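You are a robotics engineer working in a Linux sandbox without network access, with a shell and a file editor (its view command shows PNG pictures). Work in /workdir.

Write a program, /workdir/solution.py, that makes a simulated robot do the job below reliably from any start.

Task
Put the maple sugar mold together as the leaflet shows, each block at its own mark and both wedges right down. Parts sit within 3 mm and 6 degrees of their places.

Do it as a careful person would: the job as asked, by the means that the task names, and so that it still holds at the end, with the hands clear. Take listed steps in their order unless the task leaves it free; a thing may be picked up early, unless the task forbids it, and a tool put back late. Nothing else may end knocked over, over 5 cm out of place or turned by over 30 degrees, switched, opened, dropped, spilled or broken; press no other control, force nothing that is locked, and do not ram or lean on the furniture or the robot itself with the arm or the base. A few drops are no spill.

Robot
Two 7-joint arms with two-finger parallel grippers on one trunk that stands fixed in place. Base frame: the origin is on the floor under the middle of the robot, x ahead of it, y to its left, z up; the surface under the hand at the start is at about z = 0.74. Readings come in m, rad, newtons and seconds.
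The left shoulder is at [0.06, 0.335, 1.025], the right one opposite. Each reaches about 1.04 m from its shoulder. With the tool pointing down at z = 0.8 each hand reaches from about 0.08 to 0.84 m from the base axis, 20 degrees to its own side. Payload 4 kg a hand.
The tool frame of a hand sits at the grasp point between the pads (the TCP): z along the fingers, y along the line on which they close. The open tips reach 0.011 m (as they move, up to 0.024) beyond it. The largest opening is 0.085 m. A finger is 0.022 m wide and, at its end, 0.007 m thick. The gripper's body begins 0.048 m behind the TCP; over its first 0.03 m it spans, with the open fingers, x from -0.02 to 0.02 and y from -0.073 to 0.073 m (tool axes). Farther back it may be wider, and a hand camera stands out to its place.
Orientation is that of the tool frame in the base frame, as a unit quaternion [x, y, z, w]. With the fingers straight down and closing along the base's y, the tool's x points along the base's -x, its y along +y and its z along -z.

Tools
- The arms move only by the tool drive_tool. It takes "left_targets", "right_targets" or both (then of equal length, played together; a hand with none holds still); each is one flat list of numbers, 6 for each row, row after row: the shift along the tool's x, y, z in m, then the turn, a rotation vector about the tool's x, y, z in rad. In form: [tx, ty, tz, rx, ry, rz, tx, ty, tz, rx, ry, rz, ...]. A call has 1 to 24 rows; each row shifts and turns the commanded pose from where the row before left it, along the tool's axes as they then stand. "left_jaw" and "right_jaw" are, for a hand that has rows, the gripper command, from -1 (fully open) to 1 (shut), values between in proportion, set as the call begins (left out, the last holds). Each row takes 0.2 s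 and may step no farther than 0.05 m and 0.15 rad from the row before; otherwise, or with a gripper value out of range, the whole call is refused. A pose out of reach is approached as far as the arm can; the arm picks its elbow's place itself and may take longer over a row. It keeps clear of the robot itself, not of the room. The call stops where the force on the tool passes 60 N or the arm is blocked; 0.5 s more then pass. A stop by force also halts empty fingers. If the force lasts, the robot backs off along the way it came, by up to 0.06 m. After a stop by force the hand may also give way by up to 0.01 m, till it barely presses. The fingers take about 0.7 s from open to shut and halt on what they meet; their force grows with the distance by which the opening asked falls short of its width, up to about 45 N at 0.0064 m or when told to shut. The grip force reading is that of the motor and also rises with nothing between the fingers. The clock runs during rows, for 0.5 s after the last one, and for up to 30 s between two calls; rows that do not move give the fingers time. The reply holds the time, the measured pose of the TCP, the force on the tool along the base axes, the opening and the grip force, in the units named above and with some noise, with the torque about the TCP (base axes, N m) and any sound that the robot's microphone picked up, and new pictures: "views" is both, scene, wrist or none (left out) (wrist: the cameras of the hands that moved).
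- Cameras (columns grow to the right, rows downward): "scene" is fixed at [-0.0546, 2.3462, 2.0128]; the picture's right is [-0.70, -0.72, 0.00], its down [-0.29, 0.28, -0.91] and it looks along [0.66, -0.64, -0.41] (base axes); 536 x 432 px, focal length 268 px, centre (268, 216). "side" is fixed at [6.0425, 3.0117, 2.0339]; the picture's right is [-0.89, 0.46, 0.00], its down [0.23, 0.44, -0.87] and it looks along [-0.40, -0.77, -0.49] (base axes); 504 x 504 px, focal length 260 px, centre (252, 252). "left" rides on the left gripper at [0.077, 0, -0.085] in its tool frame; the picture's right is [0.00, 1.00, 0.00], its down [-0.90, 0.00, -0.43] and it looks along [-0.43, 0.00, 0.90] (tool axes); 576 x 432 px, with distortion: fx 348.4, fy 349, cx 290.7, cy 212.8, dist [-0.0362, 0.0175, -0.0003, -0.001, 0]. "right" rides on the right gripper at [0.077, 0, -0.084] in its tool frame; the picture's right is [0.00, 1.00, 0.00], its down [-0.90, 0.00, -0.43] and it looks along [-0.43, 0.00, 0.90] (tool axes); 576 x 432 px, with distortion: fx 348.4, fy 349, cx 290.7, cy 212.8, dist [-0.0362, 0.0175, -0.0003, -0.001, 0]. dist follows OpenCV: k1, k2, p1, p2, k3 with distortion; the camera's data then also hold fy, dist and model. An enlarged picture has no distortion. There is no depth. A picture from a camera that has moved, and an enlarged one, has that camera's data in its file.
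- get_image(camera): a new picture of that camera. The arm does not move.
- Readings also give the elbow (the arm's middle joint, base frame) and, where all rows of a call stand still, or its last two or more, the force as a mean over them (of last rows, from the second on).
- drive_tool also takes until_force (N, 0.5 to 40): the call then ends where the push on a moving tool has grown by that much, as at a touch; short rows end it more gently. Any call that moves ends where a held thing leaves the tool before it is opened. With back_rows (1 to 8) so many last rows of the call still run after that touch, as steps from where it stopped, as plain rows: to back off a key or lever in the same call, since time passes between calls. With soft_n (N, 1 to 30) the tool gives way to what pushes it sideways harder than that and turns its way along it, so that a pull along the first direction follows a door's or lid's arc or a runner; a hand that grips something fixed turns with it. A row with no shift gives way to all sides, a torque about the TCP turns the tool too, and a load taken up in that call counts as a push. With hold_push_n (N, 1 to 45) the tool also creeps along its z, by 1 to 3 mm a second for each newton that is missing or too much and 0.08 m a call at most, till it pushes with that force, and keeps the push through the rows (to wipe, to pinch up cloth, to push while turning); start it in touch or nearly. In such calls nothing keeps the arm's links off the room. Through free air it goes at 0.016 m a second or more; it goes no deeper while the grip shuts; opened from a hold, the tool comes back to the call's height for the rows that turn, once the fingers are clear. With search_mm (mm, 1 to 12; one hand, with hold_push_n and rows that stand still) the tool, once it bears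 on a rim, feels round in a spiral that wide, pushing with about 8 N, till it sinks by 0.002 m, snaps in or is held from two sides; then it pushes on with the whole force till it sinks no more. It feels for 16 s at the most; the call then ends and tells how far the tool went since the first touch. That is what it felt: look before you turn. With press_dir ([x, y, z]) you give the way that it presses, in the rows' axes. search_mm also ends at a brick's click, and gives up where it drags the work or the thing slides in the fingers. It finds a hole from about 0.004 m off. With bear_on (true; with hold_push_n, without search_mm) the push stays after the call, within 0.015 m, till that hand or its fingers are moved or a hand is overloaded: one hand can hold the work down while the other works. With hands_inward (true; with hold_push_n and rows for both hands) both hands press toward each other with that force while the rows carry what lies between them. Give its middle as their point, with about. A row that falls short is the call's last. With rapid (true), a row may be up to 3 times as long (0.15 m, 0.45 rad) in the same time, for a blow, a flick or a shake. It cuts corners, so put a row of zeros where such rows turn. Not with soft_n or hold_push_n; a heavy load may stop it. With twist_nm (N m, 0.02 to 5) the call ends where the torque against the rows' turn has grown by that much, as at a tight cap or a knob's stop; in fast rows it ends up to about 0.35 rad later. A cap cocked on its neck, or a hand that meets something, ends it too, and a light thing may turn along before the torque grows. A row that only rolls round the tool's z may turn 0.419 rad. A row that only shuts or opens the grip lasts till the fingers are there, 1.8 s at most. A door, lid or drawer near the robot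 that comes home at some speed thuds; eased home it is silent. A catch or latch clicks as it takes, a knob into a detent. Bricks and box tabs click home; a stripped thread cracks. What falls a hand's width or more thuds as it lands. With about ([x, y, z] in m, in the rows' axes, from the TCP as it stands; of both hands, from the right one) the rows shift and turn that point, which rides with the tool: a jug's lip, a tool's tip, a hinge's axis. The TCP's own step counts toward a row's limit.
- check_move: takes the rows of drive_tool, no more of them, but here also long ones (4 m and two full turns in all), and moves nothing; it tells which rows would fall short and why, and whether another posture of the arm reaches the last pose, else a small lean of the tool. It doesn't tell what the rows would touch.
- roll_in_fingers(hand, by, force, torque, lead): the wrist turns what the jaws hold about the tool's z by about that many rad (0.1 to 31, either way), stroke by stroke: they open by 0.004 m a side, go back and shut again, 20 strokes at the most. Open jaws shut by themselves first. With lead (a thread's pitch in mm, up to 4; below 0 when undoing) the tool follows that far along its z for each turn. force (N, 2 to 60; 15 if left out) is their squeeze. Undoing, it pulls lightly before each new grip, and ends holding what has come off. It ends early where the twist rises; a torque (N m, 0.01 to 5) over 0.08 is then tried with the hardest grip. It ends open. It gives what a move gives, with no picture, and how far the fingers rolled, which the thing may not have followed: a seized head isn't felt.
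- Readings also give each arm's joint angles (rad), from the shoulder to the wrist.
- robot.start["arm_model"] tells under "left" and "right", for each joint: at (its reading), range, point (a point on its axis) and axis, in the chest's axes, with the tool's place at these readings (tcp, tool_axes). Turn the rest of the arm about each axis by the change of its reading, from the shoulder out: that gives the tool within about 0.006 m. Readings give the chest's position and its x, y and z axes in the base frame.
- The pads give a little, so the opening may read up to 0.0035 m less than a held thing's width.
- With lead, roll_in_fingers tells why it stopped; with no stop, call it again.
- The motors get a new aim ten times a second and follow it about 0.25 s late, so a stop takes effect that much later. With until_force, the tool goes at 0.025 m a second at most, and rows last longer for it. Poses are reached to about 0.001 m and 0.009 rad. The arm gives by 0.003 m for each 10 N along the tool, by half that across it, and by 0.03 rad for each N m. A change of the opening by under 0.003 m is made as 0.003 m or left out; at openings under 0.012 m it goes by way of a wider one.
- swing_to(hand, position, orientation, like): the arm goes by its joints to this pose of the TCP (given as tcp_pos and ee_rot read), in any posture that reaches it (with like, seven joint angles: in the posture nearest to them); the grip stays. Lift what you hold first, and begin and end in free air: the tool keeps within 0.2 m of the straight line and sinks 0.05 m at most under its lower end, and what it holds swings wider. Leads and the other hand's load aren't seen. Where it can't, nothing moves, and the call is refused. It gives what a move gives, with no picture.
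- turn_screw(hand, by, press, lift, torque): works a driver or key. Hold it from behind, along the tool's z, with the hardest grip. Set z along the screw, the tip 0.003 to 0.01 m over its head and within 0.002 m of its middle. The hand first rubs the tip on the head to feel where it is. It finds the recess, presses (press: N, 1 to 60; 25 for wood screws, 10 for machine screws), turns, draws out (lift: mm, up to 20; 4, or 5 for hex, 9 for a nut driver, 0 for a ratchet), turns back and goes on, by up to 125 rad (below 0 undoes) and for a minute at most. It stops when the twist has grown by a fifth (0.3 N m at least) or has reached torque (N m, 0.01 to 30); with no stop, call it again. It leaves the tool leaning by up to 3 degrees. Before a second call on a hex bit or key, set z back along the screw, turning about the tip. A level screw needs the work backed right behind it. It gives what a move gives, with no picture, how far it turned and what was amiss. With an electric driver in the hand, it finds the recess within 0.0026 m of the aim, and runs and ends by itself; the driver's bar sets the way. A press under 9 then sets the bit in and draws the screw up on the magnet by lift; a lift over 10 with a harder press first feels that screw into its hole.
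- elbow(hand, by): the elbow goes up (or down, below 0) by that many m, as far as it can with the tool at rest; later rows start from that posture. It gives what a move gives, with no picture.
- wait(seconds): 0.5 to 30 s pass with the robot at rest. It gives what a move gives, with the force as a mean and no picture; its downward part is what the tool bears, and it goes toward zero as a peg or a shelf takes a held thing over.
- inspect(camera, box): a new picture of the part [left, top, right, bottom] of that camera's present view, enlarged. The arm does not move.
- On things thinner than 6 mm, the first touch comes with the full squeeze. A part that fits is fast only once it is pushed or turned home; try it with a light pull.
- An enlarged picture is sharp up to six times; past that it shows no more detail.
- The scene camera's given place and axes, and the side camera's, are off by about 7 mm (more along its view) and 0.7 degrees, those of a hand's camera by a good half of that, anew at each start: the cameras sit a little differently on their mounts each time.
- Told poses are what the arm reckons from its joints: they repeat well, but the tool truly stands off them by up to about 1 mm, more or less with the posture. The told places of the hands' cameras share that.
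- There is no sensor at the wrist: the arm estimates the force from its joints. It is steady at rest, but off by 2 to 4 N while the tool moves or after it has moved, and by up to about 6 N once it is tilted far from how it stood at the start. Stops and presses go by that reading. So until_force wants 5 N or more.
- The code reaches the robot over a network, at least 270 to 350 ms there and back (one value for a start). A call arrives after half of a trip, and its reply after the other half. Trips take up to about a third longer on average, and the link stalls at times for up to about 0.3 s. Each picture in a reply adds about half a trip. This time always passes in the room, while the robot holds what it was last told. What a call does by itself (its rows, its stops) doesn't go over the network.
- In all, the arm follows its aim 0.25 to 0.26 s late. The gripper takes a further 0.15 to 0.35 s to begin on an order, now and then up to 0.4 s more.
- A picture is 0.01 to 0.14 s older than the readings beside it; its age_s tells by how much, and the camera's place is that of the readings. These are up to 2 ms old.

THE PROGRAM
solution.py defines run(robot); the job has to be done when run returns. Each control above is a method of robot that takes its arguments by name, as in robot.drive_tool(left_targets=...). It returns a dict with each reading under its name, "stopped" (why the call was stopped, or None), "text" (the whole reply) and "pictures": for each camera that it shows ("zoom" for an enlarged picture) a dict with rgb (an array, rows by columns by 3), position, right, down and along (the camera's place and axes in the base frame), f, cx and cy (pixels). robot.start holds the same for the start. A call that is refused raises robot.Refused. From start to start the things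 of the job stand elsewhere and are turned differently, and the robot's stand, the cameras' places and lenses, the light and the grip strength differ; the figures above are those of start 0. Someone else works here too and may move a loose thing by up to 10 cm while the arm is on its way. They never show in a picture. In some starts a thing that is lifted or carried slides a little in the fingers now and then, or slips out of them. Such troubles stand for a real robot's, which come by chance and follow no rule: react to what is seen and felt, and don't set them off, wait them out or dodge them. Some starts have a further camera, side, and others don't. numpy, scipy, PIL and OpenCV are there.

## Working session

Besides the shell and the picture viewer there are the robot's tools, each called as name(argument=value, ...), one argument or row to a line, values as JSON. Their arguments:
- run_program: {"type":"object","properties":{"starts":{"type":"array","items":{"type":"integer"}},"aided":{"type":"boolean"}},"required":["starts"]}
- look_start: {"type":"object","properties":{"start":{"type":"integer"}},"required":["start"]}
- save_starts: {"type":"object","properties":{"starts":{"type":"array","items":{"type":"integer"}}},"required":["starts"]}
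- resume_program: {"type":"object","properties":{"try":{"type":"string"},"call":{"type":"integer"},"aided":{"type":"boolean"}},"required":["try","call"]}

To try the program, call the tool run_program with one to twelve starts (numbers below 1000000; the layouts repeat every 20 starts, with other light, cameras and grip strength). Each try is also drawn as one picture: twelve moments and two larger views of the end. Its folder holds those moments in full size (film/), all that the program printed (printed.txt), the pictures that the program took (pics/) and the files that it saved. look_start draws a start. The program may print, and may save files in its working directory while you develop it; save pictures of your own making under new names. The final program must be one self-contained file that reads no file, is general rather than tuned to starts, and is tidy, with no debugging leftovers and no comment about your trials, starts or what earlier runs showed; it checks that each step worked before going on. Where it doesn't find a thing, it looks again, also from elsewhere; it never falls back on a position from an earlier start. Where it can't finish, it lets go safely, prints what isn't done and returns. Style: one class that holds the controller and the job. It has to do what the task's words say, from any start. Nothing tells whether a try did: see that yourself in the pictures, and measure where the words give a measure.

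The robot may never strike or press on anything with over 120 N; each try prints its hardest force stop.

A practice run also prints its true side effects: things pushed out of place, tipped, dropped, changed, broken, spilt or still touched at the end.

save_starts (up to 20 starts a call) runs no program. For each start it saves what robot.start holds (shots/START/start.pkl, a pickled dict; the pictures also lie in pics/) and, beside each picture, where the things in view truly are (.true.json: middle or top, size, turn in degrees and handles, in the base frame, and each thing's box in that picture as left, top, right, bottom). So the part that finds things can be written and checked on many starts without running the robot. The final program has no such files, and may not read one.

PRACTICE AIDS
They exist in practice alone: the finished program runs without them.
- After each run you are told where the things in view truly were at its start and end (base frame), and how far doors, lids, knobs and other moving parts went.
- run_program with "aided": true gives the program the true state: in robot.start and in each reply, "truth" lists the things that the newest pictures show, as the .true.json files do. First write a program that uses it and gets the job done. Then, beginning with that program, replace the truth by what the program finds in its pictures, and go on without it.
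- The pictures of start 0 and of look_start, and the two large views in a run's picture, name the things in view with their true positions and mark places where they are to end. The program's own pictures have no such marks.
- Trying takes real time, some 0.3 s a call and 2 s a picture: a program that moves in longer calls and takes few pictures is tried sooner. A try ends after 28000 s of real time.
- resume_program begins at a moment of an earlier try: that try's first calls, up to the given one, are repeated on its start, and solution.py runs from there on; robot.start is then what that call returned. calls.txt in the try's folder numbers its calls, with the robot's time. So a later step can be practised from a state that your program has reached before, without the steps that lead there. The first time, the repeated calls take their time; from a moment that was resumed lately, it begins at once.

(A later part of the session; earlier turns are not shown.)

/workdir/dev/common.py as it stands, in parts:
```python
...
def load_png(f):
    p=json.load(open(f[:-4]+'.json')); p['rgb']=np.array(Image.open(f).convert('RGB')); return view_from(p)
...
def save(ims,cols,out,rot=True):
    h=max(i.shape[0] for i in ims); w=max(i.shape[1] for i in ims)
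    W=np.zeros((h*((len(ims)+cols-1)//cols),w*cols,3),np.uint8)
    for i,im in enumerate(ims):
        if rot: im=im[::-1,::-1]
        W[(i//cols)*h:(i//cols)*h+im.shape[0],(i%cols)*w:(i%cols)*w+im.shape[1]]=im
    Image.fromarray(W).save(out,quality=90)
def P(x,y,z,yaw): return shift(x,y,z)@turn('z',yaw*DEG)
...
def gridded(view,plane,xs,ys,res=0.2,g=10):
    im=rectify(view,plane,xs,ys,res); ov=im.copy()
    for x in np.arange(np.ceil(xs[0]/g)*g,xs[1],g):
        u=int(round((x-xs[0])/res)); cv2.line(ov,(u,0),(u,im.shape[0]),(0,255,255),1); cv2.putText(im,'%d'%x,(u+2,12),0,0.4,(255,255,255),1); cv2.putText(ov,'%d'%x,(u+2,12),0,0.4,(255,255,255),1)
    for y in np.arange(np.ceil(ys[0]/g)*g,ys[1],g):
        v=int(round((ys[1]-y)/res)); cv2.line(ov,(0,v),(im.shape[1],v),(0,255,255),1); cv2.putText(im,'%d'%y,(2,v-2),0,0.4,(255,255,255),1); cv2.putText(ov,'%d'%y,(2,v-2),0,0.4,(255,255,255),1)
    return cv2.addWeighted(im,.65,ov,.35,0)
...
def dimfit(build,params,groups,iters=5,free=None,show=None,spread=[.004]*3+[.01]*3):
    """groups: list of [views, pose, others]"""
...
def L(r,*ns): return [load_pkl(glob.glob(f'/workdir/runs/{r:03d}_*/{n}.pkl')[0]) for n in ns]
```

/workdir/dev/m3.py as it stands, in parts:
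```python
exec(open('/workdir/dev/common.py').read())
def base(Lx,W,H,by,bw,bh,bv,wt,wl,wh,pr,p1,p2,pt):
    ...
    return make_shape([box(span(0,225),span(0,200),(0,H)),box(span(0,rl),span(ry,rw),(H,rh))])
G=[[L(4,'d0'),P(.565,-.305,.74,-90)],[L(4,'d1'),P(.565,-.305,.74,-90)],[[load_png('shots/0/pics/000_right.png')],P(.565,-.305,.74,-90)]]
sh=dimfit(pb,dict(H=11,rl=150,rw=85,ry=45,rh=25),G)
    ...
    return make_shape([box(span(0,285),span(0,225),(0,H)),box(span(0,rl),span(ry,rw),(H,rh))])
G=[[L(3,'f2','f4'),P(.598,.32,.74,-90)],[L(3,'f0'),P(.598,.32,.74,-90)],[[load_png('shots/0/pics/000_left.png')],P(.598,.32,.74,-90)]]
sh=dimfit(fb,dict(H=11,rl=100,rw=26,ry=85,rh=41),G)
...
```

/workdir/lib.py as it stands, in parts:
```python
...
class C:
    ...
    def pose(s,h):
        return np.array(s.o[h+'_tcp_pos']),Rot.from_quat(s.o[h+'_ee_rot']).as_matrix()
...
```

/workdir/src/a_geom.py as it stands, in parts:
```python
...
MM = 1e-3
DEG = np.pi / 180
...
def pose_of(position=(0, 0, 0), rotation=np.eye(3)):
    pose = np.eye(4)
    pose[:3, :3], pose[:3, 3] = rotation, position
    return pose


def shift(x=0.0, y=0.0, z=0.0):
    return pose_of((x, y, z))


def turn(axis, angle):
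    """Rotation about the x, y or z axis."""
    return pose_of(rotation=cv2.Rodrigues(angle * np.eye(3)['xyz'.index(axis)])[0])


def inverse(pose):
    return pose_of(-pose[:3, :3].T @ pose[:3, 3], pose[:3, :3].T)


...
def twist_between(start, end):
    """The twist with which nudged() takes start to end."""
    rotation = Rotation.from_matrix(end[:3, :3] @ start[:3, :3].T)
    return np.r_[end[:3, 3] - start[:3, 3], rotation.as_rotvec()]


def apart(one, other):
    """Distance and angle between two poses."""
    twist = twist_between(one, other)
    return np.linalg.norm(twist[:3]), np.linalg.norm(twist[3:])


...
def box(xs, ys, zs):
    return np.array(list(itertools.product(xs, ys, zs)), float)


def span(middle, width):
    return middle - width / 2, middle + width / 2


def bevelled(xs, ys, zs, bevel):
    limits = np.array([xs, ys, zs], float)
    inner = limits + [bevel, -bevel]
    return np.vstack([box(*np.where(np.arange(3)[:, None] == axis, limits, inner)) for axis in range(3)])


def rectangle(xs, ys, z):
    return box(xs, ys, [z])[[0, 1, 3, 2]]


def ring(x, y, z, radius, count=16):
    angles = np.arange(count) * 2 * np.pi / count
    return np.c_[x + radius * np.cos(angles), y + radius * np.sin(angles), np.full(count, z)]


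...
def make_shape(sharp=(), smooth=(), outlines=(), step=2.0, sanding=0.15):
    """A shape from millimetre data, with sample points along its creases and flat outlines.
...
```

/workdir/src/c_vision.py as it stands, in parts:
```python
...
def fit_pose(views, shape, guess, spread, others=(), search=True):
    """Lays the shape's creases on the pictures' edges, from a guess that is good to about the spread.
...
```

View /workdir/pics/a.jpg

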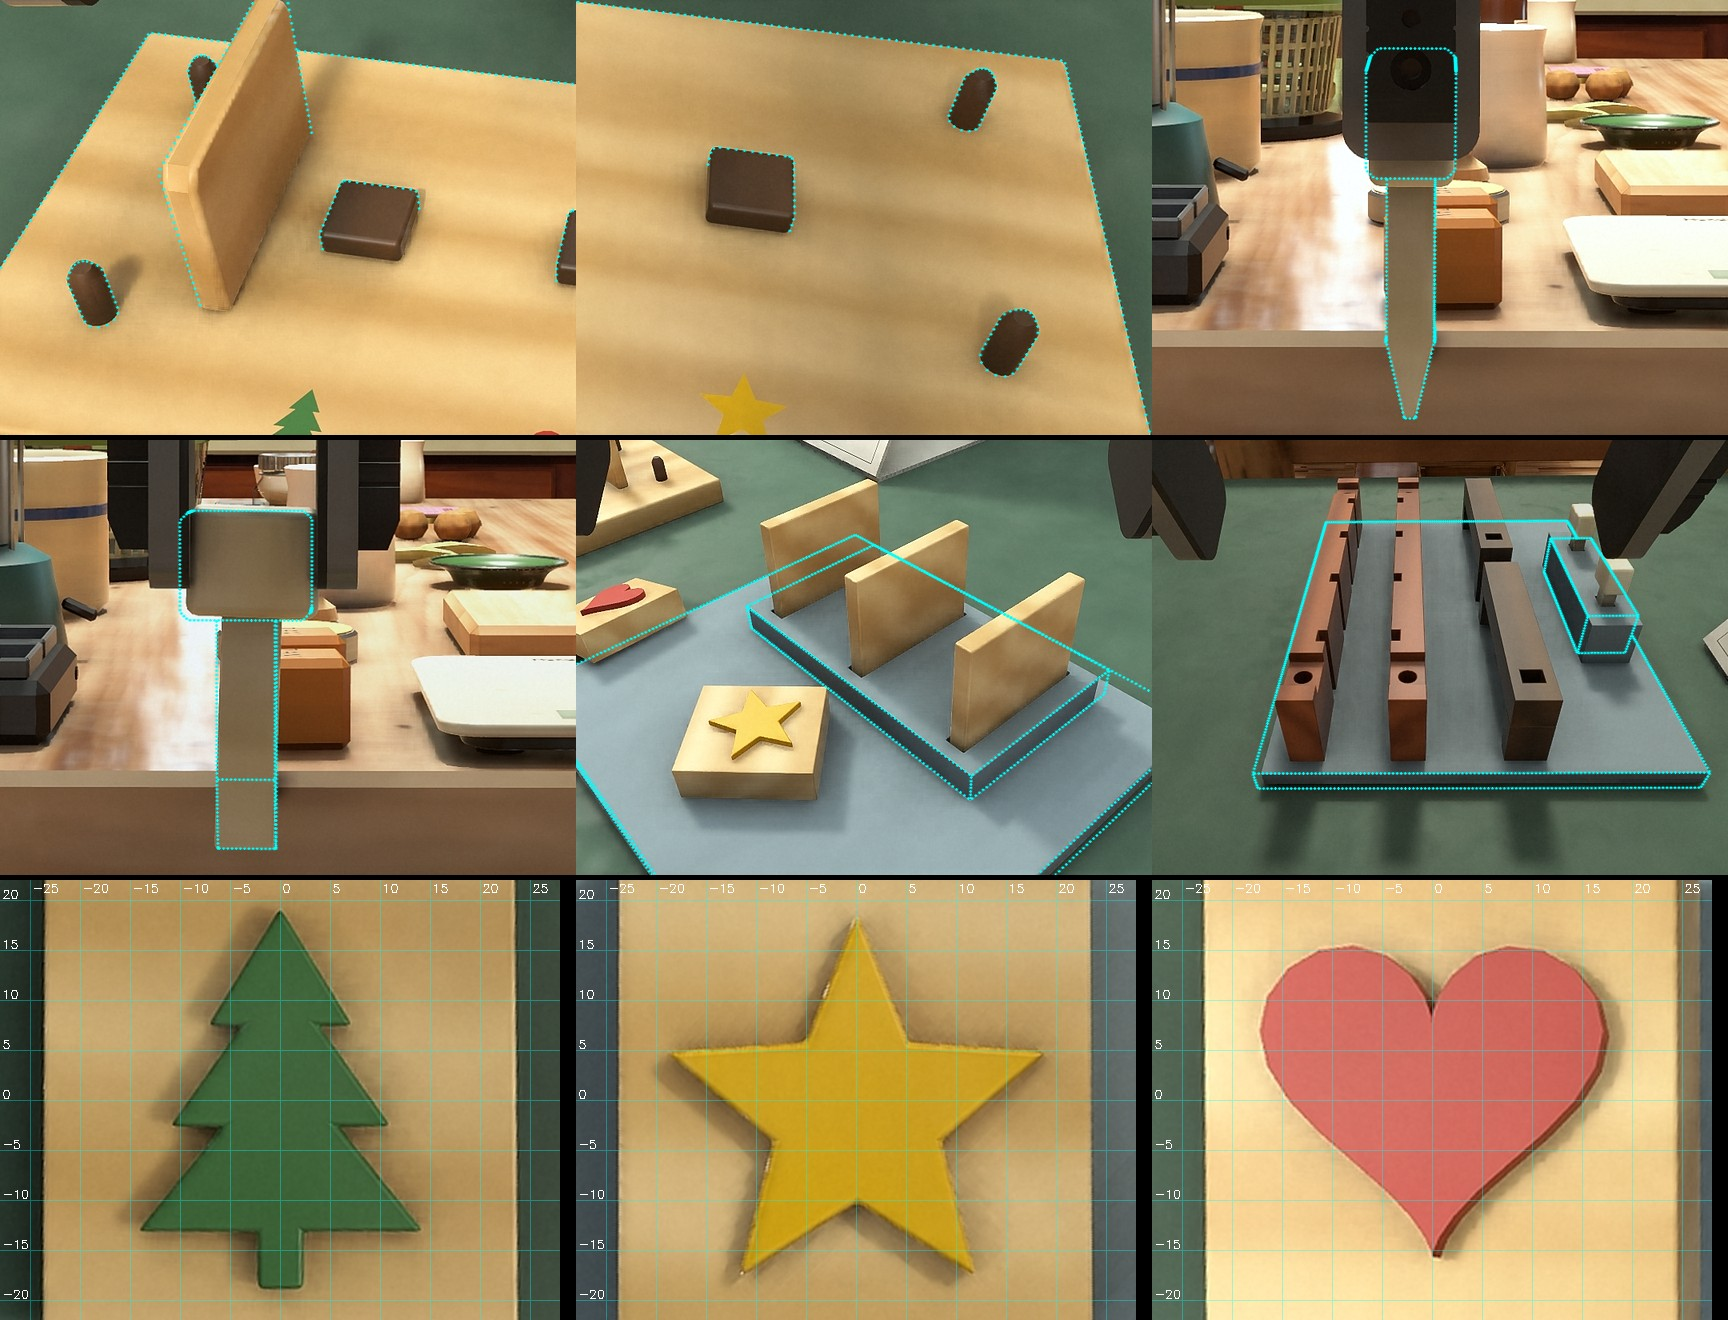

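```bash
cd /workdir; cat > dev/m4.py <<'E'
exec(open('/workdir/dev/common.py').read())
ims=[]
for n in ('G85','G40'):
    v=L(5,n)[0]; im=(255*(v.rgb/255.)**0.55).astype(np.uint8)
    ims.append(cv2.resize(im[232:,:288] ,None,fx=3,fy=3,interpolation=cv2.INTER_CUBIC))
flat=lambda a,b: make_shape(smooth=[box((0,1),(0,1),(-99,-98))],outlines=[rectangle(span(0,a),span(0,b),0)])
v=load_png('shots/0/pics/000_right.png'); r=fit_pose([v],flat(225,200),P(.565,-.305,.751,-90),[.004]*3+[.01]*3); print(r.support,r.pose[:3,3])
ims.append(gridded(v,r.pose@shift(z=.014),(-125,125),(-60,110),0.29)[::-1,::-1])
v=load_png('shots/0/pics/000_left.png'); r=fit_pose([v],flat(285,225),P(.598,.32,.751,-90),[.004]*3+[.01]*3); print(r.support,r.pose[:3,3])
ims.append(gridded(v,r.pose@shift(z=.030),(-125,125),(-40,130),0.29)[::-1,::-1])
save(ims,2,'pics/a.jpg')
def div(t,w,bv):
    return make_shape(smooth=[bevelled(span(0,t),span(0,w),(-40,60),bv)],step=1)
def div(t,w):
    return make_shape([box(span(0,t),span(0,w),(12,60))],step=1)
G=[[L(4,n),P(.61,y,.753,-90)] for n in ('d0','d1') for y in (-.245,-.305,-.365)]
dimfit(div,dict(t=8,w=65),G,spread=[.003]*3+[.02]*3)
def blk(a,h): return make_shape([box(span(0,a),span(0,54),(0,h))],step=1)
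G=[[L(4,'d0'),P(.525,-.304,.751,45)],[L(5,'star'),P(.525,-.304,.751,45)],[L(5,'tree'),P(.413,-.384,.74,95)]]
dimfit(blk,dict(a=48,h=16),G,spread=[.003]*3+[.02]*3)
E
python3 dev/m4.py
```

```text
0.9038808631807488 [ 0.56 -0.3   0.76]
0.7986284128272026 [0.6  0.32 0.76]
 support 0.87 support 0.93 support 0.89 support 0.82 support 0.91 support 0.81
 t 7.50(0.04), w 62.30(0.30)
 support 0.96 support 0.99 support 0.99
 a 48.42(0.04), h 16.13(0.12)
```

View /workdir/pics/a.jpg

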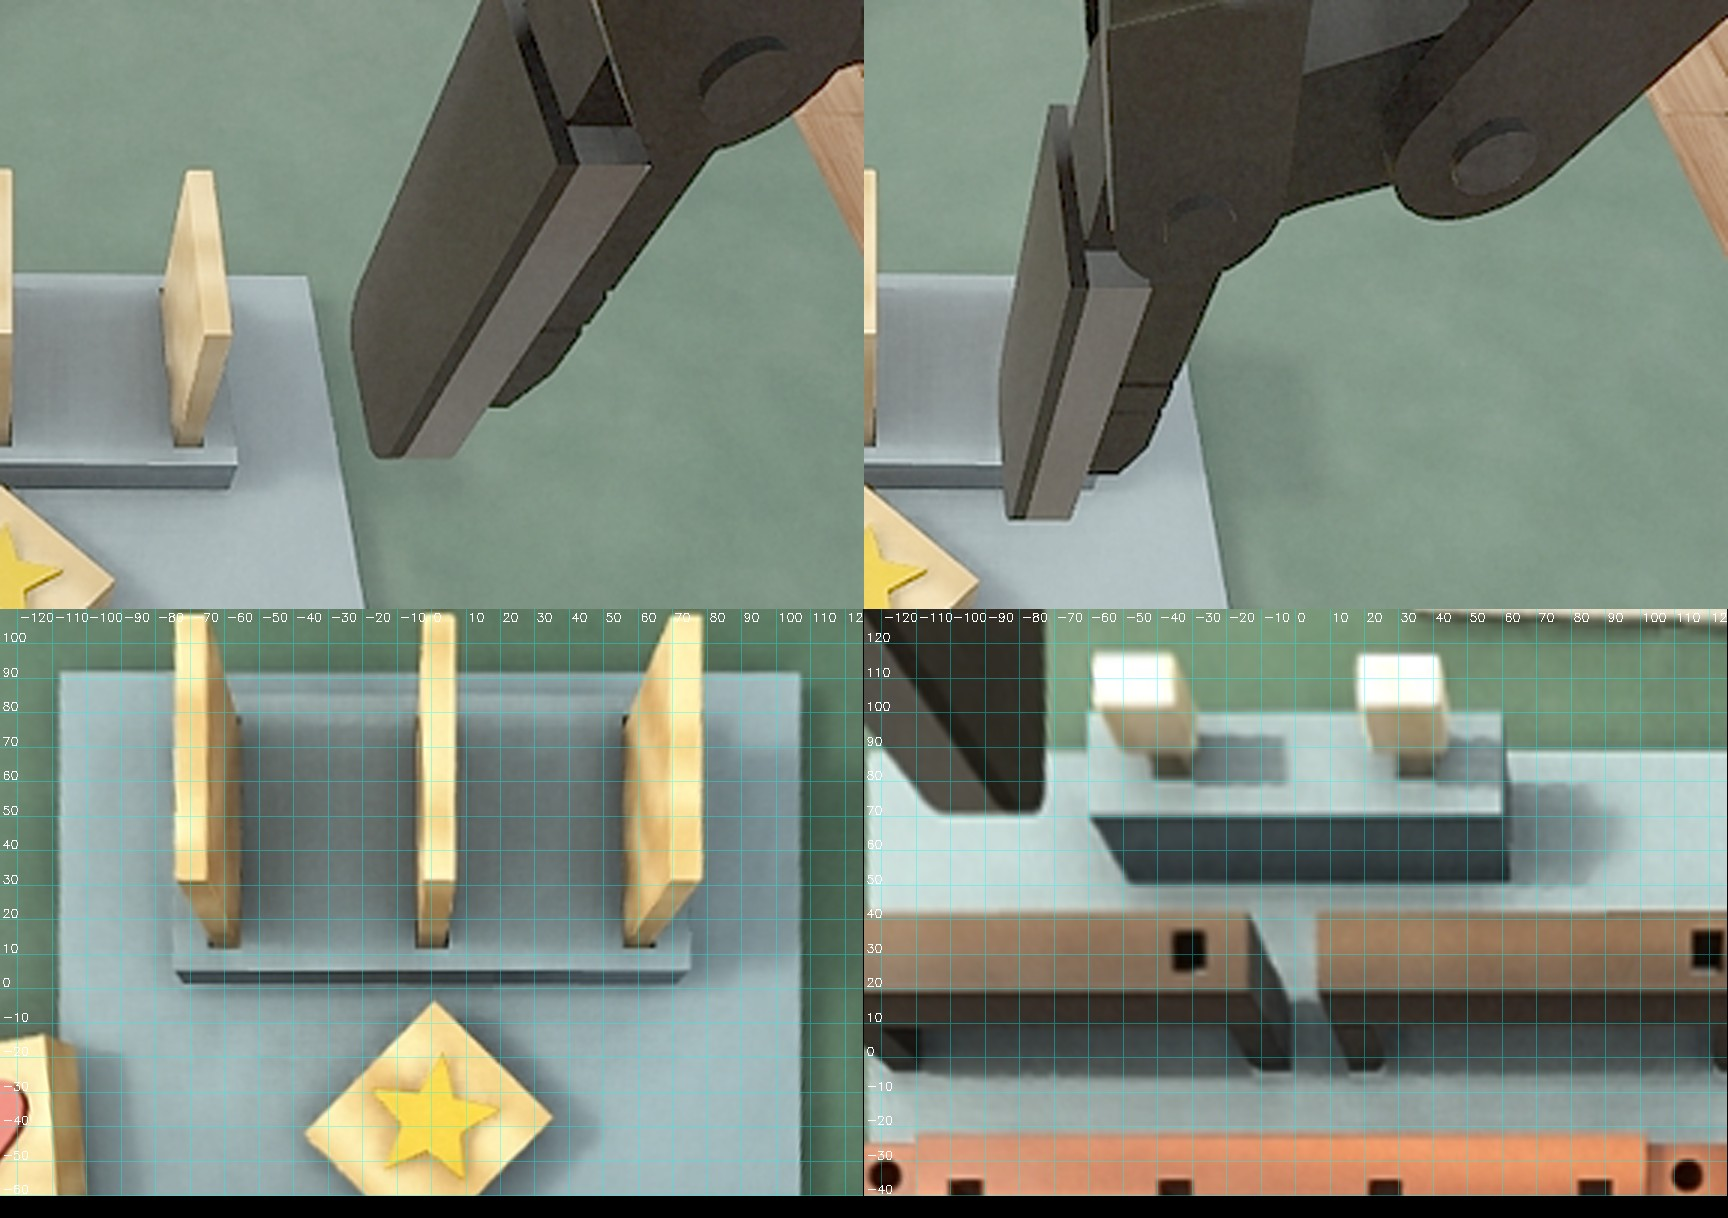

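```bash
cd /workdir; cat > src/b_parts.py <<'E'


# ---------------------------------------------------------------- the kit (millimetres, origins at the foot)

PLATE = 18                      # height of the base's plate
MIDLINE = 3.5                   # the mold's middle, across the base
PINS = [(x, MIDLINE + y) for x in (-113, 113) for y in (-37, 37)]
MARKS = {'tree': -58, 'heart': 0, 'star': 58}
BOARD = 11                      # height of the boards on which the parts wait


def motif(name, scale=1.0, at=(0, 0, 19)):
    """Outline of a block's picture."""
    if name == 'tree':
        half = np.array([(0, 19), (7, 7.7), (3.6, 7.7), (10.8, -2.5), (5.5, -2.5), (14, -13), (2.2, -13), (2.2, -19)])
        outline = np.vstack([half, half[:0:-1] * (-1, 1)])
    elif name == 'star':
        angles = np.arange(10) * np.pi / 5
        outline = np.c_[np.sin(angles), np.cos(angles)] * np.tile([19.5, 8.7], 5)[:, None] - (0, 1.5)
    else:
        t = np.arange(24) * np.pi / 12
        height = 13 * np.cos(t) - 5 * np.cos(2 * t) - 2 * np.cos(3 * t) - np.cos(4 * t)
        outline = 1.08 * np.c_[16 * np.sin(t) ** 3, height + 2.4]
    return np.c_[outline * scale, np.zeros(len(outline))] + at


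def base_shape():
    studs = [bevelled(span(x, 20), span(MIDLINE, 20), (0, PLATE + 7), 1) for x in MARKS.values()]
    studs.append(bevelled(span(-87, 8), span(MIDLINE, 64.5), (0, 63), 1))
    studs = [np.maximum(stud, (-999, -999, PLATE)) for stud in studs]
    pins = [np.vstack([ring(x, y, PLATE + z, r, 12) for z, r in ((0, 4), (13, 4), (17, 2))]) for x, y in PINS]
    marks = [motif(name, 0.47, (x, -56, PLATE)) for name, x in MARKS.items()]
    return make_shape([box(span(0, 285.3), span(0, 137.4), (2, PLATE))], studs + pins, marks)


def side_shape():
    lands = np.reshape([-101.3, *(edge for x in (-87, -29, 29, 87) for edge in span(x, 9.3)), 101.3], (5, 2))
    solids = [box(span(0, 202.6), (-9, 4), (0, 45))] + [box(xs, (4, 9), (0, 45)) for xs in lands]
    for end in (-1, 1):
        solids += [box((101.3 * end, 124.7 * end), (-9, 9), (0, 39)), box((124.7 * end, 135 * end), (-9, 9), (0, 45))]
    return make_shape(solids, outlines=[ring(x, 0, 39, 4.7) for x in (-113, 113)])


def yoke_shape():
    across = span(0, 22)
    legs = [np.vstack([box(across, (51 * end, 63 * end), (6, 26)), box(across, (54 * end, 63 * end), [0])])
            for end in (-1, 1)]
    return make_shape([box(across, span(0, 126), (26, 44)), *legs], step=1.5, sanding=0.05,
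                      outlines=[rectangle(span(0, 11.3), span(-46.7, 9.5), 44)])


def wedge_shape():
    stem = np.vstack([box(span(0, 10), span(0, 7.9), (12.5, 40)), box(span(0, 10), span(0, 2), [0])])
    return make_shape(smooth=[stem, bevelled(span(0, 22), span(0, 14), (40, 58), 1.3)], step=1)


def block_shape(name):
    return make_shape([box(span(0, 48.2), span(0, 54), (0, 16))], outlines=[motif(name)], step=1.5, sanding=0.05)


def board_shape(length, width, rack):
    return make_shape([box(span(0, length), span(0, width), (4, BOARD)), box(*rack)], step=4)


SHAPES = {
    'base': base_shape(), 'side': side_shape(), 'yoke': yoke_shape(), 'wedge': wedge_shape(),
    **{name: block_shape(name) for name in MARKS},
    'divider': make_shape([box(span(0, 8), span(0, 64.6), (0, 60))], step=1.5, sanding=0.45),
    'frame board': board_shape(285, 225, (span(0, 120), span(85, 30), (BOARD, 41))),
    'print board': board_shape(225, 200, (span(0, 150), span(45, 80), (BOARD, 25))),
    'leaflet': make_shape([np.vstack([box(span(0, 420), span(0, 193), [0]), box(span(0, 420), span(0, 2), [265])])],
                          step=6),
}


# ---------------------------------------------------------------- the hand (tool frame)

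DOWN = turn('y', np.pi)         # fingers down, camera toward the robot
WIDEST = 0.085


def tip_depth(gap):
    """How far the fingertips reach beyond the TCP at this opening."""
    return np.sqrt(0.0575 ** 2 - (gap / 2 - 0.0055) ** 2) - 0.033


def pad_solid(face, tip, side, thickness=6.5):
    profile = [(x, tip - z) for x, z in ((11, 37.5), (11, 4), (9.8, 1.2), (7, 0))]
    return np.array([(x * flip, side * y, z) for x, z in profile for flip in (-1, 1) for y in (face, face + thickness)])


def hand_solids(gap):
    """Fingers, links, body, camera and wrist at this opening, in millimetres."""
    face, tip = gap / 2 / MM, tip_depth(gap) / MM
    solids = []
    for side in (-1, 1):
        back = [(6.5, 6), (9.5, 6), (13.5, 13), (13.5, 40), (6.5, 40)]
        links = [(face + 1, tip - 39), (face + 16, tip - 37), (face + 31, tip - 45), (48 + 0.6 * face, -90),
                 (0, -90), (min(face, 12), -50)]
        solids += [pad_solid(face, tip, side),
                   np.array([(x, side * (face + y), tip - z) for y, z in back for x in (-8, 8)]),
                   np.array([(x, side * y, z) for y, z in links for x in (-19, 19)])]
    return solids + [box((-20, 20), (-40, 40), (-70, -48)), box((-52, 40), (-20, 20), (-120, -76)),
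                     np.vstack([ring(0, 0, z, 47, 8) for z in (-72, -350)]),
                     box((40, 102), (-18, 18), (-120, -76)), box((40, 85), (-47, 47), (-170, -125))]
E
cat > dev/survey_tail.py <<'E'
import pickle
def heading(pose):
    x, y, z, w = Rotation.from_matrix((pose @ DOWN.T)[:3, :3]).as_quat()
    return 2 * np.arctan2(z, w)
def wrapped(a): return (a+np.pi)%(2*np.pi)-np.pi
class S:
    def __init__(s,robot):
        s.robot=robot; s.state=robot.start; s.views=[]
        s.mount={h:inverse(s.tool(h))@s.cam(robot.start['pictures'][h]) for h in ('left','right')}
        print(s.mount['left'].round(4))
    def cam(s,p): return pose_of(p['position'],Rotation.from_matrix(np.array([p['right'],p['down'],p['along']]).T).as_matrix())
    def tool(s,h): return pose_of(s.state[h+'_tcp_pos'],Rotation.from_quat(s.state[h+'_ee_rot']).as_matrix())
    def go(s,h,T,jaw=None,**k):
        T0=s.tool(h); sg=1 if h=='left' else -1
        az=lambda T: np.arctan2(T[1,3]-.335*sg,T[0,3]-.06)
        q7=s.state[h+'_joint angles'][6]; d=wrapped(heading(T)-heading(T0))
        pred=lambda d:q7-sg*(d-(az(T)-az(T0)))
        d=min((d,d-2*np.pi,d+2*np.pi),key=lambda d:0.15*abs(d)+3*max(0,abs(pred(d))-2.9))
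        rv=Rotation.from_matrix((inverse(T0)@turn('z',-d)@T)[:3,:3]).as_rotvec()
        n=int(np.ceil(max(np.linalg.norm(T[:3,3]-T0[:3,3])/.04,(abs(d)+np.linalg.norm(rv))/.14,1)))
        P=[pose_of(T0[:3,3]+(T[:3,3]-T0[:3,3])*i/n,turn('z',d*i/n)[:3,:3]@T0[:3,:3]@cv2.Rodrigues(rv*i/n)[0]) for i in range(n+1)]
        rows=[twist_between(np.eye(4),inverse(a)@b) for a,b in zip(P,P[1:])]
        for i in range(0,n,24):
            a={h+'_targets':np.ravel(rows[i:i+24]).tolist()}
            if jaw is not None: a[h+'_jaw']=jaw
            s.state=s.robot.drive_tool(**a,**k)
        print('go',h,T[:3,3].round(3),(twist_between(T,s.tool(h))*([1e3]*3+[1/DEG]*3)).round(1),'q7 pred %.2f'%pred(d),s.state[h+'_joint angles'],s.state['stopped'])
    def look(s,h,at,dist,yaw,pitch):
        C=shift(*at)@turn('z',yaw*DEG)@turn('y',-pitch*DEG)@DOWN@turn('z',np.pi/2)@shift(z=-dist)
        s.go(h,C@inverse(s.mount[h])); s.shot(h)
    def shot(s,h):
        H,W=s.robot.start['pictures'][h]['rgb'].shape[:2]
        o=s.robot.inspect(camera=h,box=[0,0,W,H]); p=o['pictures']['zoom']
        s.views.append(dict(p,hand=h,tool=s.tool(h),gap=s.state[h+'_finger_gap'],truth=o.get('truth')))
        pickle.dump(s.views,open('views.pkl','wb'))
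def run(robot):
    s=S(robot); z=.74
    s.look('right',(.56,-.38,z),.42,0,18)
    for h,g in (('left',1),('right',-1)):
        s.look(h,(.60,.02*g,z),.42,-25*g,18)
        s.look(h,(.60,.02*g,z),.36,-70*g,38)
        s.look(h,(.60,.30*g,z),.40,60*g,25)
        s.look(h,(.60,.02*g,z),.36,60*g,10)
        s.look(h,(.60,.36*g,z),.42,0,22)
    if EXTRA:
        s.look('left',(.55,.62,z),.5,90,50)
        s.look('right',(.55,-.62,z),.5,-90,50)
        s.look('right',(.3,-.2,z),.35,-180,20)
        s.go('right',shift(.4,-.4,1.0)@DOWN)
        T=shift(.591,-.0025,.80)@turn('z',np.pi)@DOWN
        s.go('left',shift(z=.1)@T); s.go('left',T); s.go('left',T,jaw=1)
        s.go('left',shift(.44,-0.0,.80)@turn('z',np.pi+.1)@DOWN); T=shift(.40,0.06,.80)@turn('z',np.pi+.8)@DOWN; s.go('left',T); print(s.state['text'])
        s.go('left',T,jaw=-1); s.go('left',shift(z=.2)@T); s.shot('left')
EXTRA=True
E
cat src/a_geom.py src/b_parts.py dev/survey_tail.py > solution.py; time python3 -c "exec(open('solution.py').read()); print({k:(len(v.points),v.faces.shape) for k,v in SHAPES.items()}); print(DOWN@turn('z',np.pi/2))"
```

```text
{'base': (2337, (9, 26, 4)), 'side': (1186, (10, 6, 4)), 'yoke': (690, (3, 7, 4)), 'wedge': (652, (2, 26, 4)), 'tree': (407, (1, 6, 4)), 'heart': (390, (1, 6, 4)), 'star': (406, (1, 6, 4)), 'divider': (352, (1, 6, 4)), 'frame board': (700, (2, 6, 4)), 'print board': (680, (2, 6, 4)), 'leaflet': (534, (1, 6, 4))}
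[[-6.12323400e-17  1.00000000e+00  1.22464680e-16  0.00000000e+00]
 [ 1.00000000e+00  6.12323400e-17  0.00000000e+00  0.00000000e+00]
 [-7.49879891e-33  1.22464680e-16 -1.00000000e+00  0.00000000e+00]
 [ 0.00000000e+00  0.00000000e+00  0.00000000e+00  1.00000000e+00]]
real	0m0.732s
user	0m0.892s
sys	0m0.137s
```

```bash
cd /workdir; sed -i 's/shift(.591,-.0025,.80)/shift(.591,-.0095,.80)/' dev/survey_tail.py; cat src/a_geom.py src/b_parts.py dev/survey_tail.py > solution.py
```

```text
(no output)
```

run_program(
  starts=[0],
  aided=true,
)

```text
start 0: the program ran to its end; ended at 112 s after 43 calls; force stops 0; side effects: none; picture: runs/006_start0/film.png
truly, at the start (base frame, m): mold base middle [0.504, -0.006, 0.771], turned -180.0 degrees; tree block middle [0.413, -0.384, 0.749], turned 95.0 degrees; heart block middle [0.522, -0.175, 0.756], turned -85.0 degrees; star block middle [0.525, -0.304, 0.76], turned 45.0 degrees; divider middle [0.61, -0.245, 0.783], turned -90.0 degrees; divider middle [0.61, -0.305, 0.783], turned -90.0 degrees; divider middle [0.61, -0.365, 0.783], turned -90.0 degrees; mold side middle [0.508, 0.32, 0.773], turned -90.0 degrees; yoke middle [0.62, 0.391, 0.773], turned 0.0 degrees; wedge middle [0.683, 0.354, 0.781], turned -90.0 degrees; mold side middle [0.56, 0.32, 0.773], turned 90.0 degrees; yoke middle [0.62, 0.247, 0.773], turned 0.0 degrees; wedge middle [0.683, 0.284, 0.781], turned -90.0 degrees; mold print board middle [0.565, -0.305, 0.752], turned -90.0 degrees; mold frame board middle [0.598, 0.32, 0.76], turned -90.0 degrees; sugar mold leaflet middle [0.847, 0.077, 0.873], turned -92.0 degrees
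truly, at the end (base frame, m): mold base middle [0.336, 0.003, 0.771], turned -136.0 degrees; tree block middle [0.413, -0.384, 0.749], turned 95.0 degrees; heart block middle [0.522, -0.175, 0.756], turned -85.0 degrees; star block middle [0.525, -0.304, 0.76], turned 45.0 degrees; divider middle [0.61, -0.245, 0.783], turned -90.0 degrees; divider middle [0.61, -0.305, 0.783], turned -90.0 degrees; divider middle [0.61, -0.365, 0.783], turned -90.0 degrees; mold side middle [0.508, 0.32, 0.773], turned -90.0 degrees; yoke middle [0.62, 0.391, 0.773], turned 0.0 degrees; wedge middle [0.683, 0.354, 0.781], turned -90.0 degrees; mold side middle [0.56, 0.32, 0.773], turned 90.0 degrees; yoke middle [0.62, 0.247, 0.773], turned 0.0 degrees; wedge middle [0.683, 0.284, 0.781], turned -90.0 degrees; mold print board middle [0.565, -0.305, 0.752], turned -90.0 degrees; mold frame board middle [0.598, 0.32, 0.76], turned -90.0 degrees
e
go right [ 0.595 -0.011  0.994] [ 1.4 -0.4 -1.4 -0.3  0.4 -0.3] q7 pred 1.22 [0.166, 0.949, -0.792, 0.744, 0.353, 1.581, 1.408] None
go right [ 0.515 -0.36   1.042] [-0.4 -0.4  0.9  0.2 -0.1  0.2] q7 pred 3.06 [-0.688, 0.653, -1.169, 1.337, 0.565, 1.574, 2.719] None
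go left [0.551 0.343 1.018] [ 0.3 -0.1 -0.   0.3  0.  -0.4] q7 pred 2.04 [0.272, 0.504, 0.065, 1.37, 0.398, 1.379, 1.264] None
go right [ 0.55  -0.342  1.018] [ 0.2  0.2  0.8 -0.1 -0.   0.4] q7 pred 1.10 [-0.131, 0.583, -0.632, 1.354, 0.717, 1.531, 1.012] None
go right [ 0.351 -0.2    0.979] [ 0.3  0.8 -0.5  0.3 -0.3 -0. ] q7 pred -1.01 [-0.052, 0.072, -0.541, 2.039, 0.099, 0.955, -0.541] None
go right [ 0.4 -0.4  1. ] [-0.8 -0.9  0.3 -0.2  0.3 -0.3] q7 pred -3.05 [-0.25, 0.152, -0.051, 1.85, 0.014, 1.147, -2.953] None
go left [ 0.591 -0.01   0.9  ] [ 1.1  0.6 -0.4  0.2  0.3  0.2] q7 pred -0.90 [0.675, 0.899, 0.278, 0.937, -0.222, 1.337, -0.45] None
go left [ 0.591 -0.01   0.8  ] [-0.8 -0.7 -0.2  0.   0.2 -0.1] q7 pred -0.45 [0.675, 0.997, 0.25, 1.068, -0.237, 1.105, -0.428] None
go left [ 0.591 -0.01   0.8  ] [-0.5  0.2  0.1 -0.  -0.6 -0.1] q7 pred -0.43 [0.681, 0.988, 0.253, 1.084, -0.234, 1.089, -0.429] None
go left [0.44 0.   0.8 ] [ 1.4 -0.1  0.3 -0.2  0.3  0. ] q7 pred -0.68 [0.867, 0.75, 0.258, 1.63, -0.257, 0.798, -0.593] None
go left [0.4  0.06 0.8 ] [-0.6  0.   0.4  0.1 -0.2  0.1] q7 pred -1.25 [0.99, 0.663, 0.464, 1.897, -0.447, 0.682, -1.059] None
t: 107.3
left_tcp_pos: [0.3994, 0.06, 0.8004]
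left_ee_rot: [0.921, 0.39, 0.002, 0.0]
left_wrist_force: [1.2, 0.0, -0.4]
left_ft_torque: [0.02, 0.07, 0.07]
left_finger_gap: 0.0648
left_grasp_force: 44.9
left_joint angles: [0.99, 0.663, 0.464, 1.897, -0.447, 0.682, -1.059]
left_elbow: [0.2091, 0.1148, 1.3549]
right_tcp_pos: [0.3992, -0.4008, 1.0006]
right_ee_rot: [0.002, 1.0, -0.002, -0.003]
right_wrist_force: [0.3, 1.2, -0.2]
right_ft_torque: [-0.18, 0.07, -0.07]
right_finger_gap: 0.0853
right_grasp_force: 0.0
right_joint angles: [-0.248, 0.15, -0.049, 1.85, 0.014, 1.148, -2.951]
right_elbow: [0.1199, -0.3509, 1.4409]
left joints allow a turn about the tool's z of: [5.585, -2.618]
chest position: [0.0001, -0.0, 1.0249]
chest axes: [[1.0, 0.0, -0.0001], [0.0, 1.0, 0.0], [0.0001, 0.0, 1.0]]
go left [0.4  0.06 0.8 ] [-0.8  0.1  0.9  0.1 -0.3  0.1] q7 pred -1.06 [0.99, 0.661, 0.466, 1.897, -0.445, 0.682, -1.059] None
go left [0.4  0.06 1.  ] [ 1.9 -0.5 -1.2  0.1  0.2  0.2] q7 pred -1.06 [1.082, 0.375, 0.59, 1.604, -0.218, 1.232, -1.255] None
```

```bash
cd /workdir; R=$(ls -d runs/*|tail -1); head -22 $R/printed.txt | cut -c1-200; python3 - <<E
exec(open('/workdir/dev/common.py').read())
V=pickle.load(open('$R/views.pkl','rb'))
save([cv2.resize(v['rgb'],None,fx=.75,fy=.75,interpolation=cv2.INTER_AREA) for v in V],4,'pics/a.jpg')
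E
```

```text
[[ 1.000e-04 -9.028e-01 -4.300e-01  7.820e-02]
 [ 1.000e+00  6.000e-04 -1.100e-03  6.000e-04]
 [ 1.300e-03 -4.300e-01  9.028e-01 -8.380e-02]
 [ 0.000e+00  0.000e+00  0.000e+00  1.000e+00]]
go right [ 0.496 -0.38   1.047] [-0.3 -0.2  0.7  0.2 -0.1  0.2] q7 pred 2.75 [-0.709, 0.649, -1.141, 1.311, 0.534, 1.649, 2.775] None
go left [0.543 0.046 1.046] [ 0.9  1.3  1.6 -0.1 -0.   0.3] q7 pred 2.91 [0.354, 0.791, -0.492, 0.742, 0.311, 1.791, 2.887] None
go left [0.556 0.139 0.959] [-0.6 -0.9 -0.6 -0.3  0.  -0.1] q7 pred -2.45 [0.674, 0.56, 0.663, 1.517, -0.593, 1.134, -1.775] None
go left [0.555 0.22  1.018] [ 0.5 -1.2 -0.2  0.4  0.1 -0.4] q7 pred 2.39 [0.101, 0.513, -0.197, 1.276, 0.096, 1.37, 1.808] None
go left [0.596 0.012 0.993] [ 1.3  0.9 -0.3 -0.1  0.1  0.2] q7 pred 1.49 [0.314, 0.862, -0.248, 0.759, -0.086, 1.552, 1.613] None
go left [0.516 0.359 1.041] [-0.7 -0.7 -1.  -0.3 -0.4  0.4] q7 pred -3.02 [0.581, 0.562, 1.119, 1.395, -0.476, 1.539, -2.637] None
go right [ 0.542 -0.047  1.047] [ 1.4 -1.6  0.1  0.2 -0.  -0.2] q7 pred 2.57 [0.222, 0.895, -1.014, 0.738, 0.682, 1.873, 2.719] None
go right [ 0.557 -0.141  0.959] [-0.5  0.1  0.6 -0.4  0.  -0.3] q7 pred -2.61 [0.323, 0.506, 0.094, 1.492, -0.255, 1.038, -2.051] None
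go right [ 0.553 -0.22   1.019] [-0.1 -0.1 -1.1  0.4 -0.2  0.5] q7 pred 2.11 [-0.237, 0.62, -0.829, 1.281, 0.438, 1.419, 1.546] None
go right [ 0.595 -0.011  0.994] [ 1.4 -0.4 -1.4 -0.3  0.4 -0.3] q7 pred 1.22 [0.166, 0.949, -0.792, 0.744, 0.353, 1.581, 1.408] None
go right [ 0.515 -0.36   1.042] [-0.4 -0.4  0.9  0.2 -0.1  0.2] q7 pred 3.06 [-0.688, 0.653, -1.169, 1.337, 0.565, 1.574, 2.719] None
go left [0.551 0.343 1.018] [ 0.3 -0.1 -0.   0.3  0.  -0.4] q7 pred 2.04 [0.272, 0.504, 0.065, 1.37, 0.398, 1.379, 1.264] None
go right [ 0.55  -0.342  1.018] [ 0.2  0.2  0.8 -0.1 -0.   0.4] q7 pred 1.10 [-0.131, 0.583, -0.632, 1.354, 0.717, 1.531, 1.012] None
go right [ 0.351 -0.2    0.979] [ 0.3  0.8 -0.5  0.3 -0.3 -0. ] q7 pred -1.01 [-0.052, 0.072, -0.541, 2.039, 0.099, 0.955, -0.541] None
go right [ 0.4 -0.4  1. ] [-0.8 -0.9  0.3 -0.2  0.3 -0.3] q7 pred -3.05 [-0.25, 0.152, -0.051, 1.85, 0.014, 1.147, -2.953] None
go left [ 0.591 -0.01   0.9  ] [ 1.1  0.6 -0.4  0.2  0.3  0.2] q7 pred -0.90 [0.675, 0.899, 0.278, 0.937, -0.222, 1.337, -0.45] None
go left [ 0.591 -0.01   0.8  ] [-0.8 -0.7 -0.2  0.   0.2 -0.1] q7 pred -0.45 [0.675, 0.997, 0.25, 1.068, -0.237, 1.105, -0.428] None
go left [ 0.591 -0.01   0.8  ] [-0.5  0.2  0.1 -0.  -0.6 -0.1] q7 pred -0.43 [0.681, 0.988, 0.253, 1.084, -0.234, 1.089, -0.429] None
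```

View /workdir/pics/a.jpg

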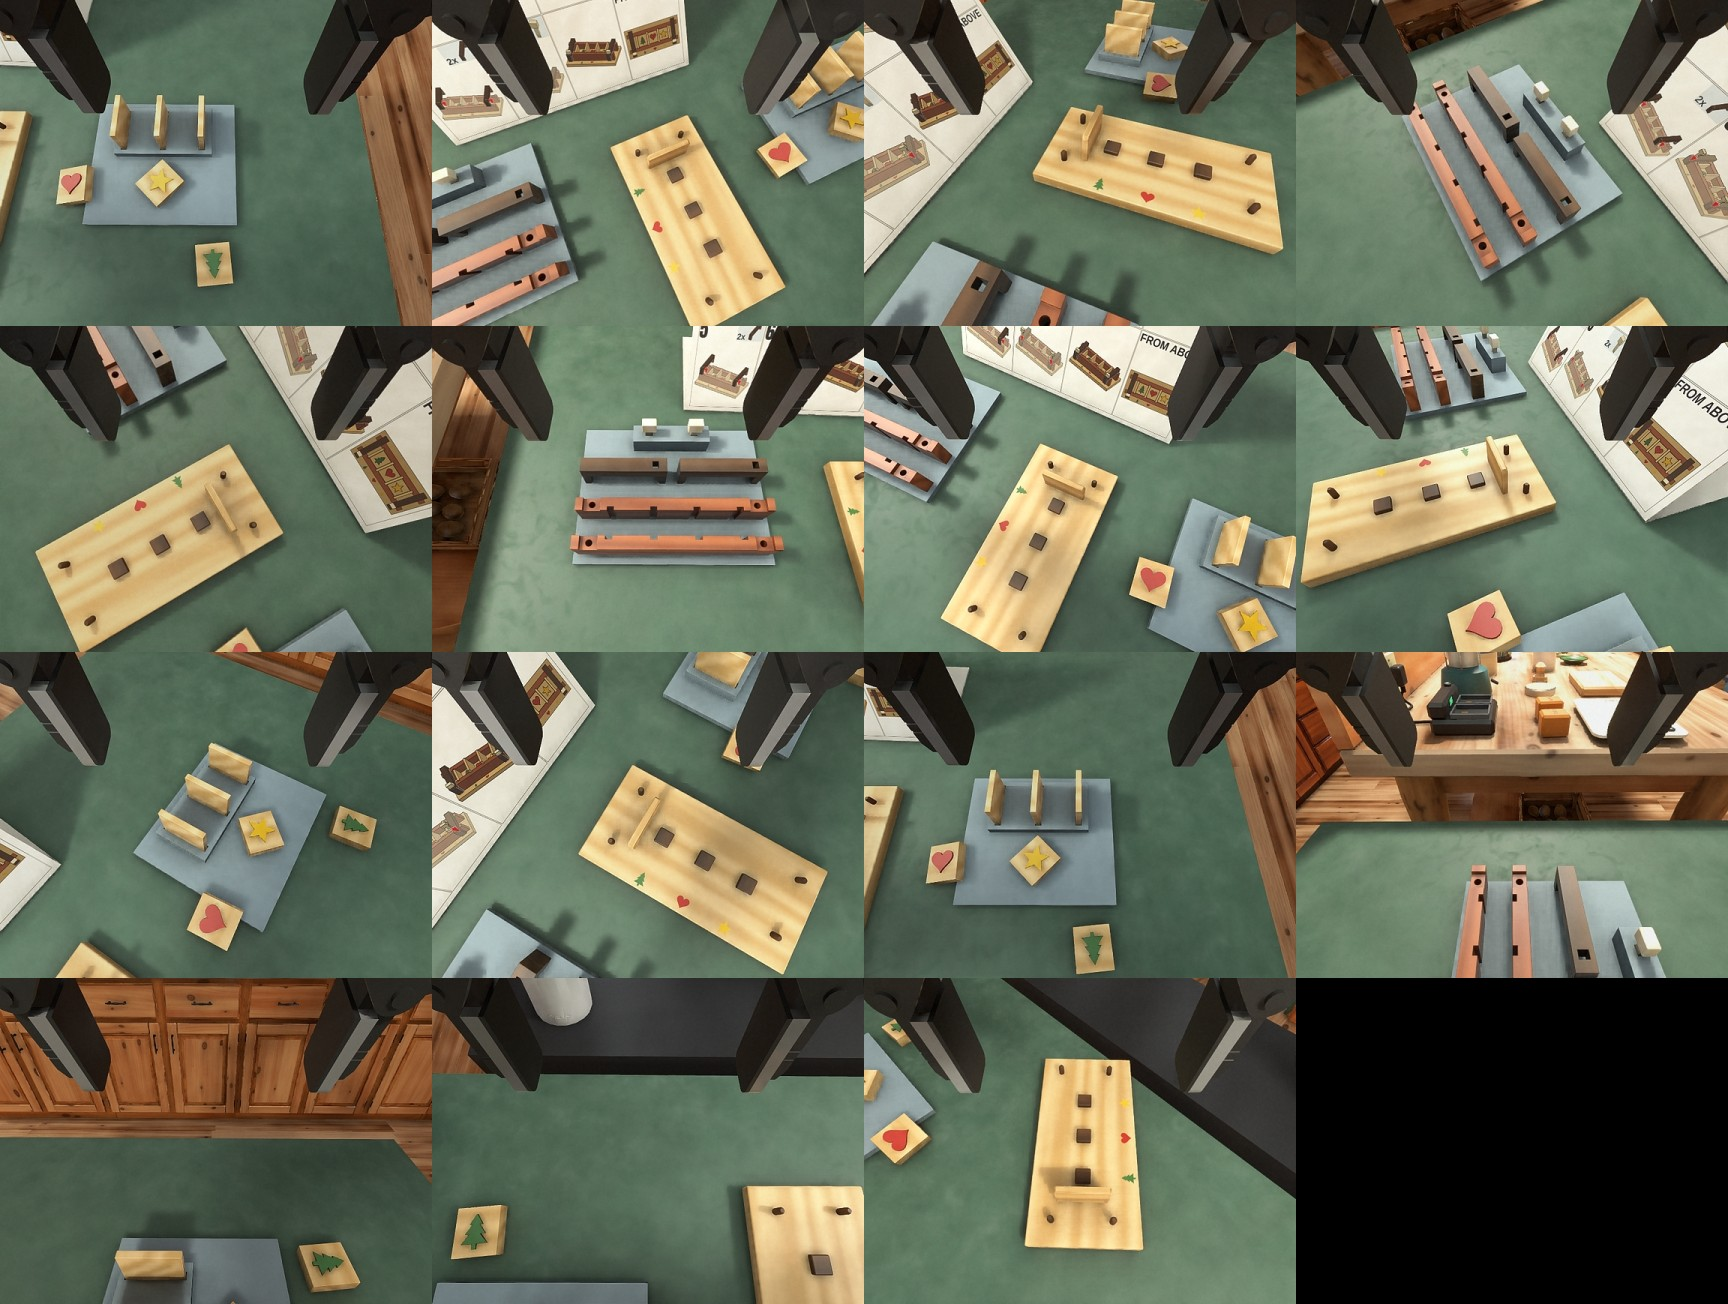

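```bash
cd /workdir; python3 - <<'E'
s=open('dev/survey_tail.py').read()
s=s[:s.index('def run(robot)')]+'''def run(robot):
    s=S(robot); z=.74
    s.look('left',(.62,.34,z),.43,12,22)
    for h,g in (('right',-1),('left',1)):
        s.look(h,(.60,-.02,z),.40,-12*g,34)
        s.look(h,(.59,-.02,z),.38,35*g,12)
        s.look(h,(.58,-.02,z),.36,85*g,25)
        s.look(h,(.60,.33*g,z),.42,70*g,30)
        if g<0: s.look(h,(.58,-.33,z),.43,-12,22)
'''
s=s.replace("        print('go',h","        if apart(T,s.tool(h))[0]>.004: print('go',h").replace("        print(s.mount['left'].round(4))\n","")
open('dev/survey_tail.py','w').write(s)
E
cat src/a_geom.py src/b_parts.py dev/survey_tail.py > solution.py
```

```text
(no output)
```

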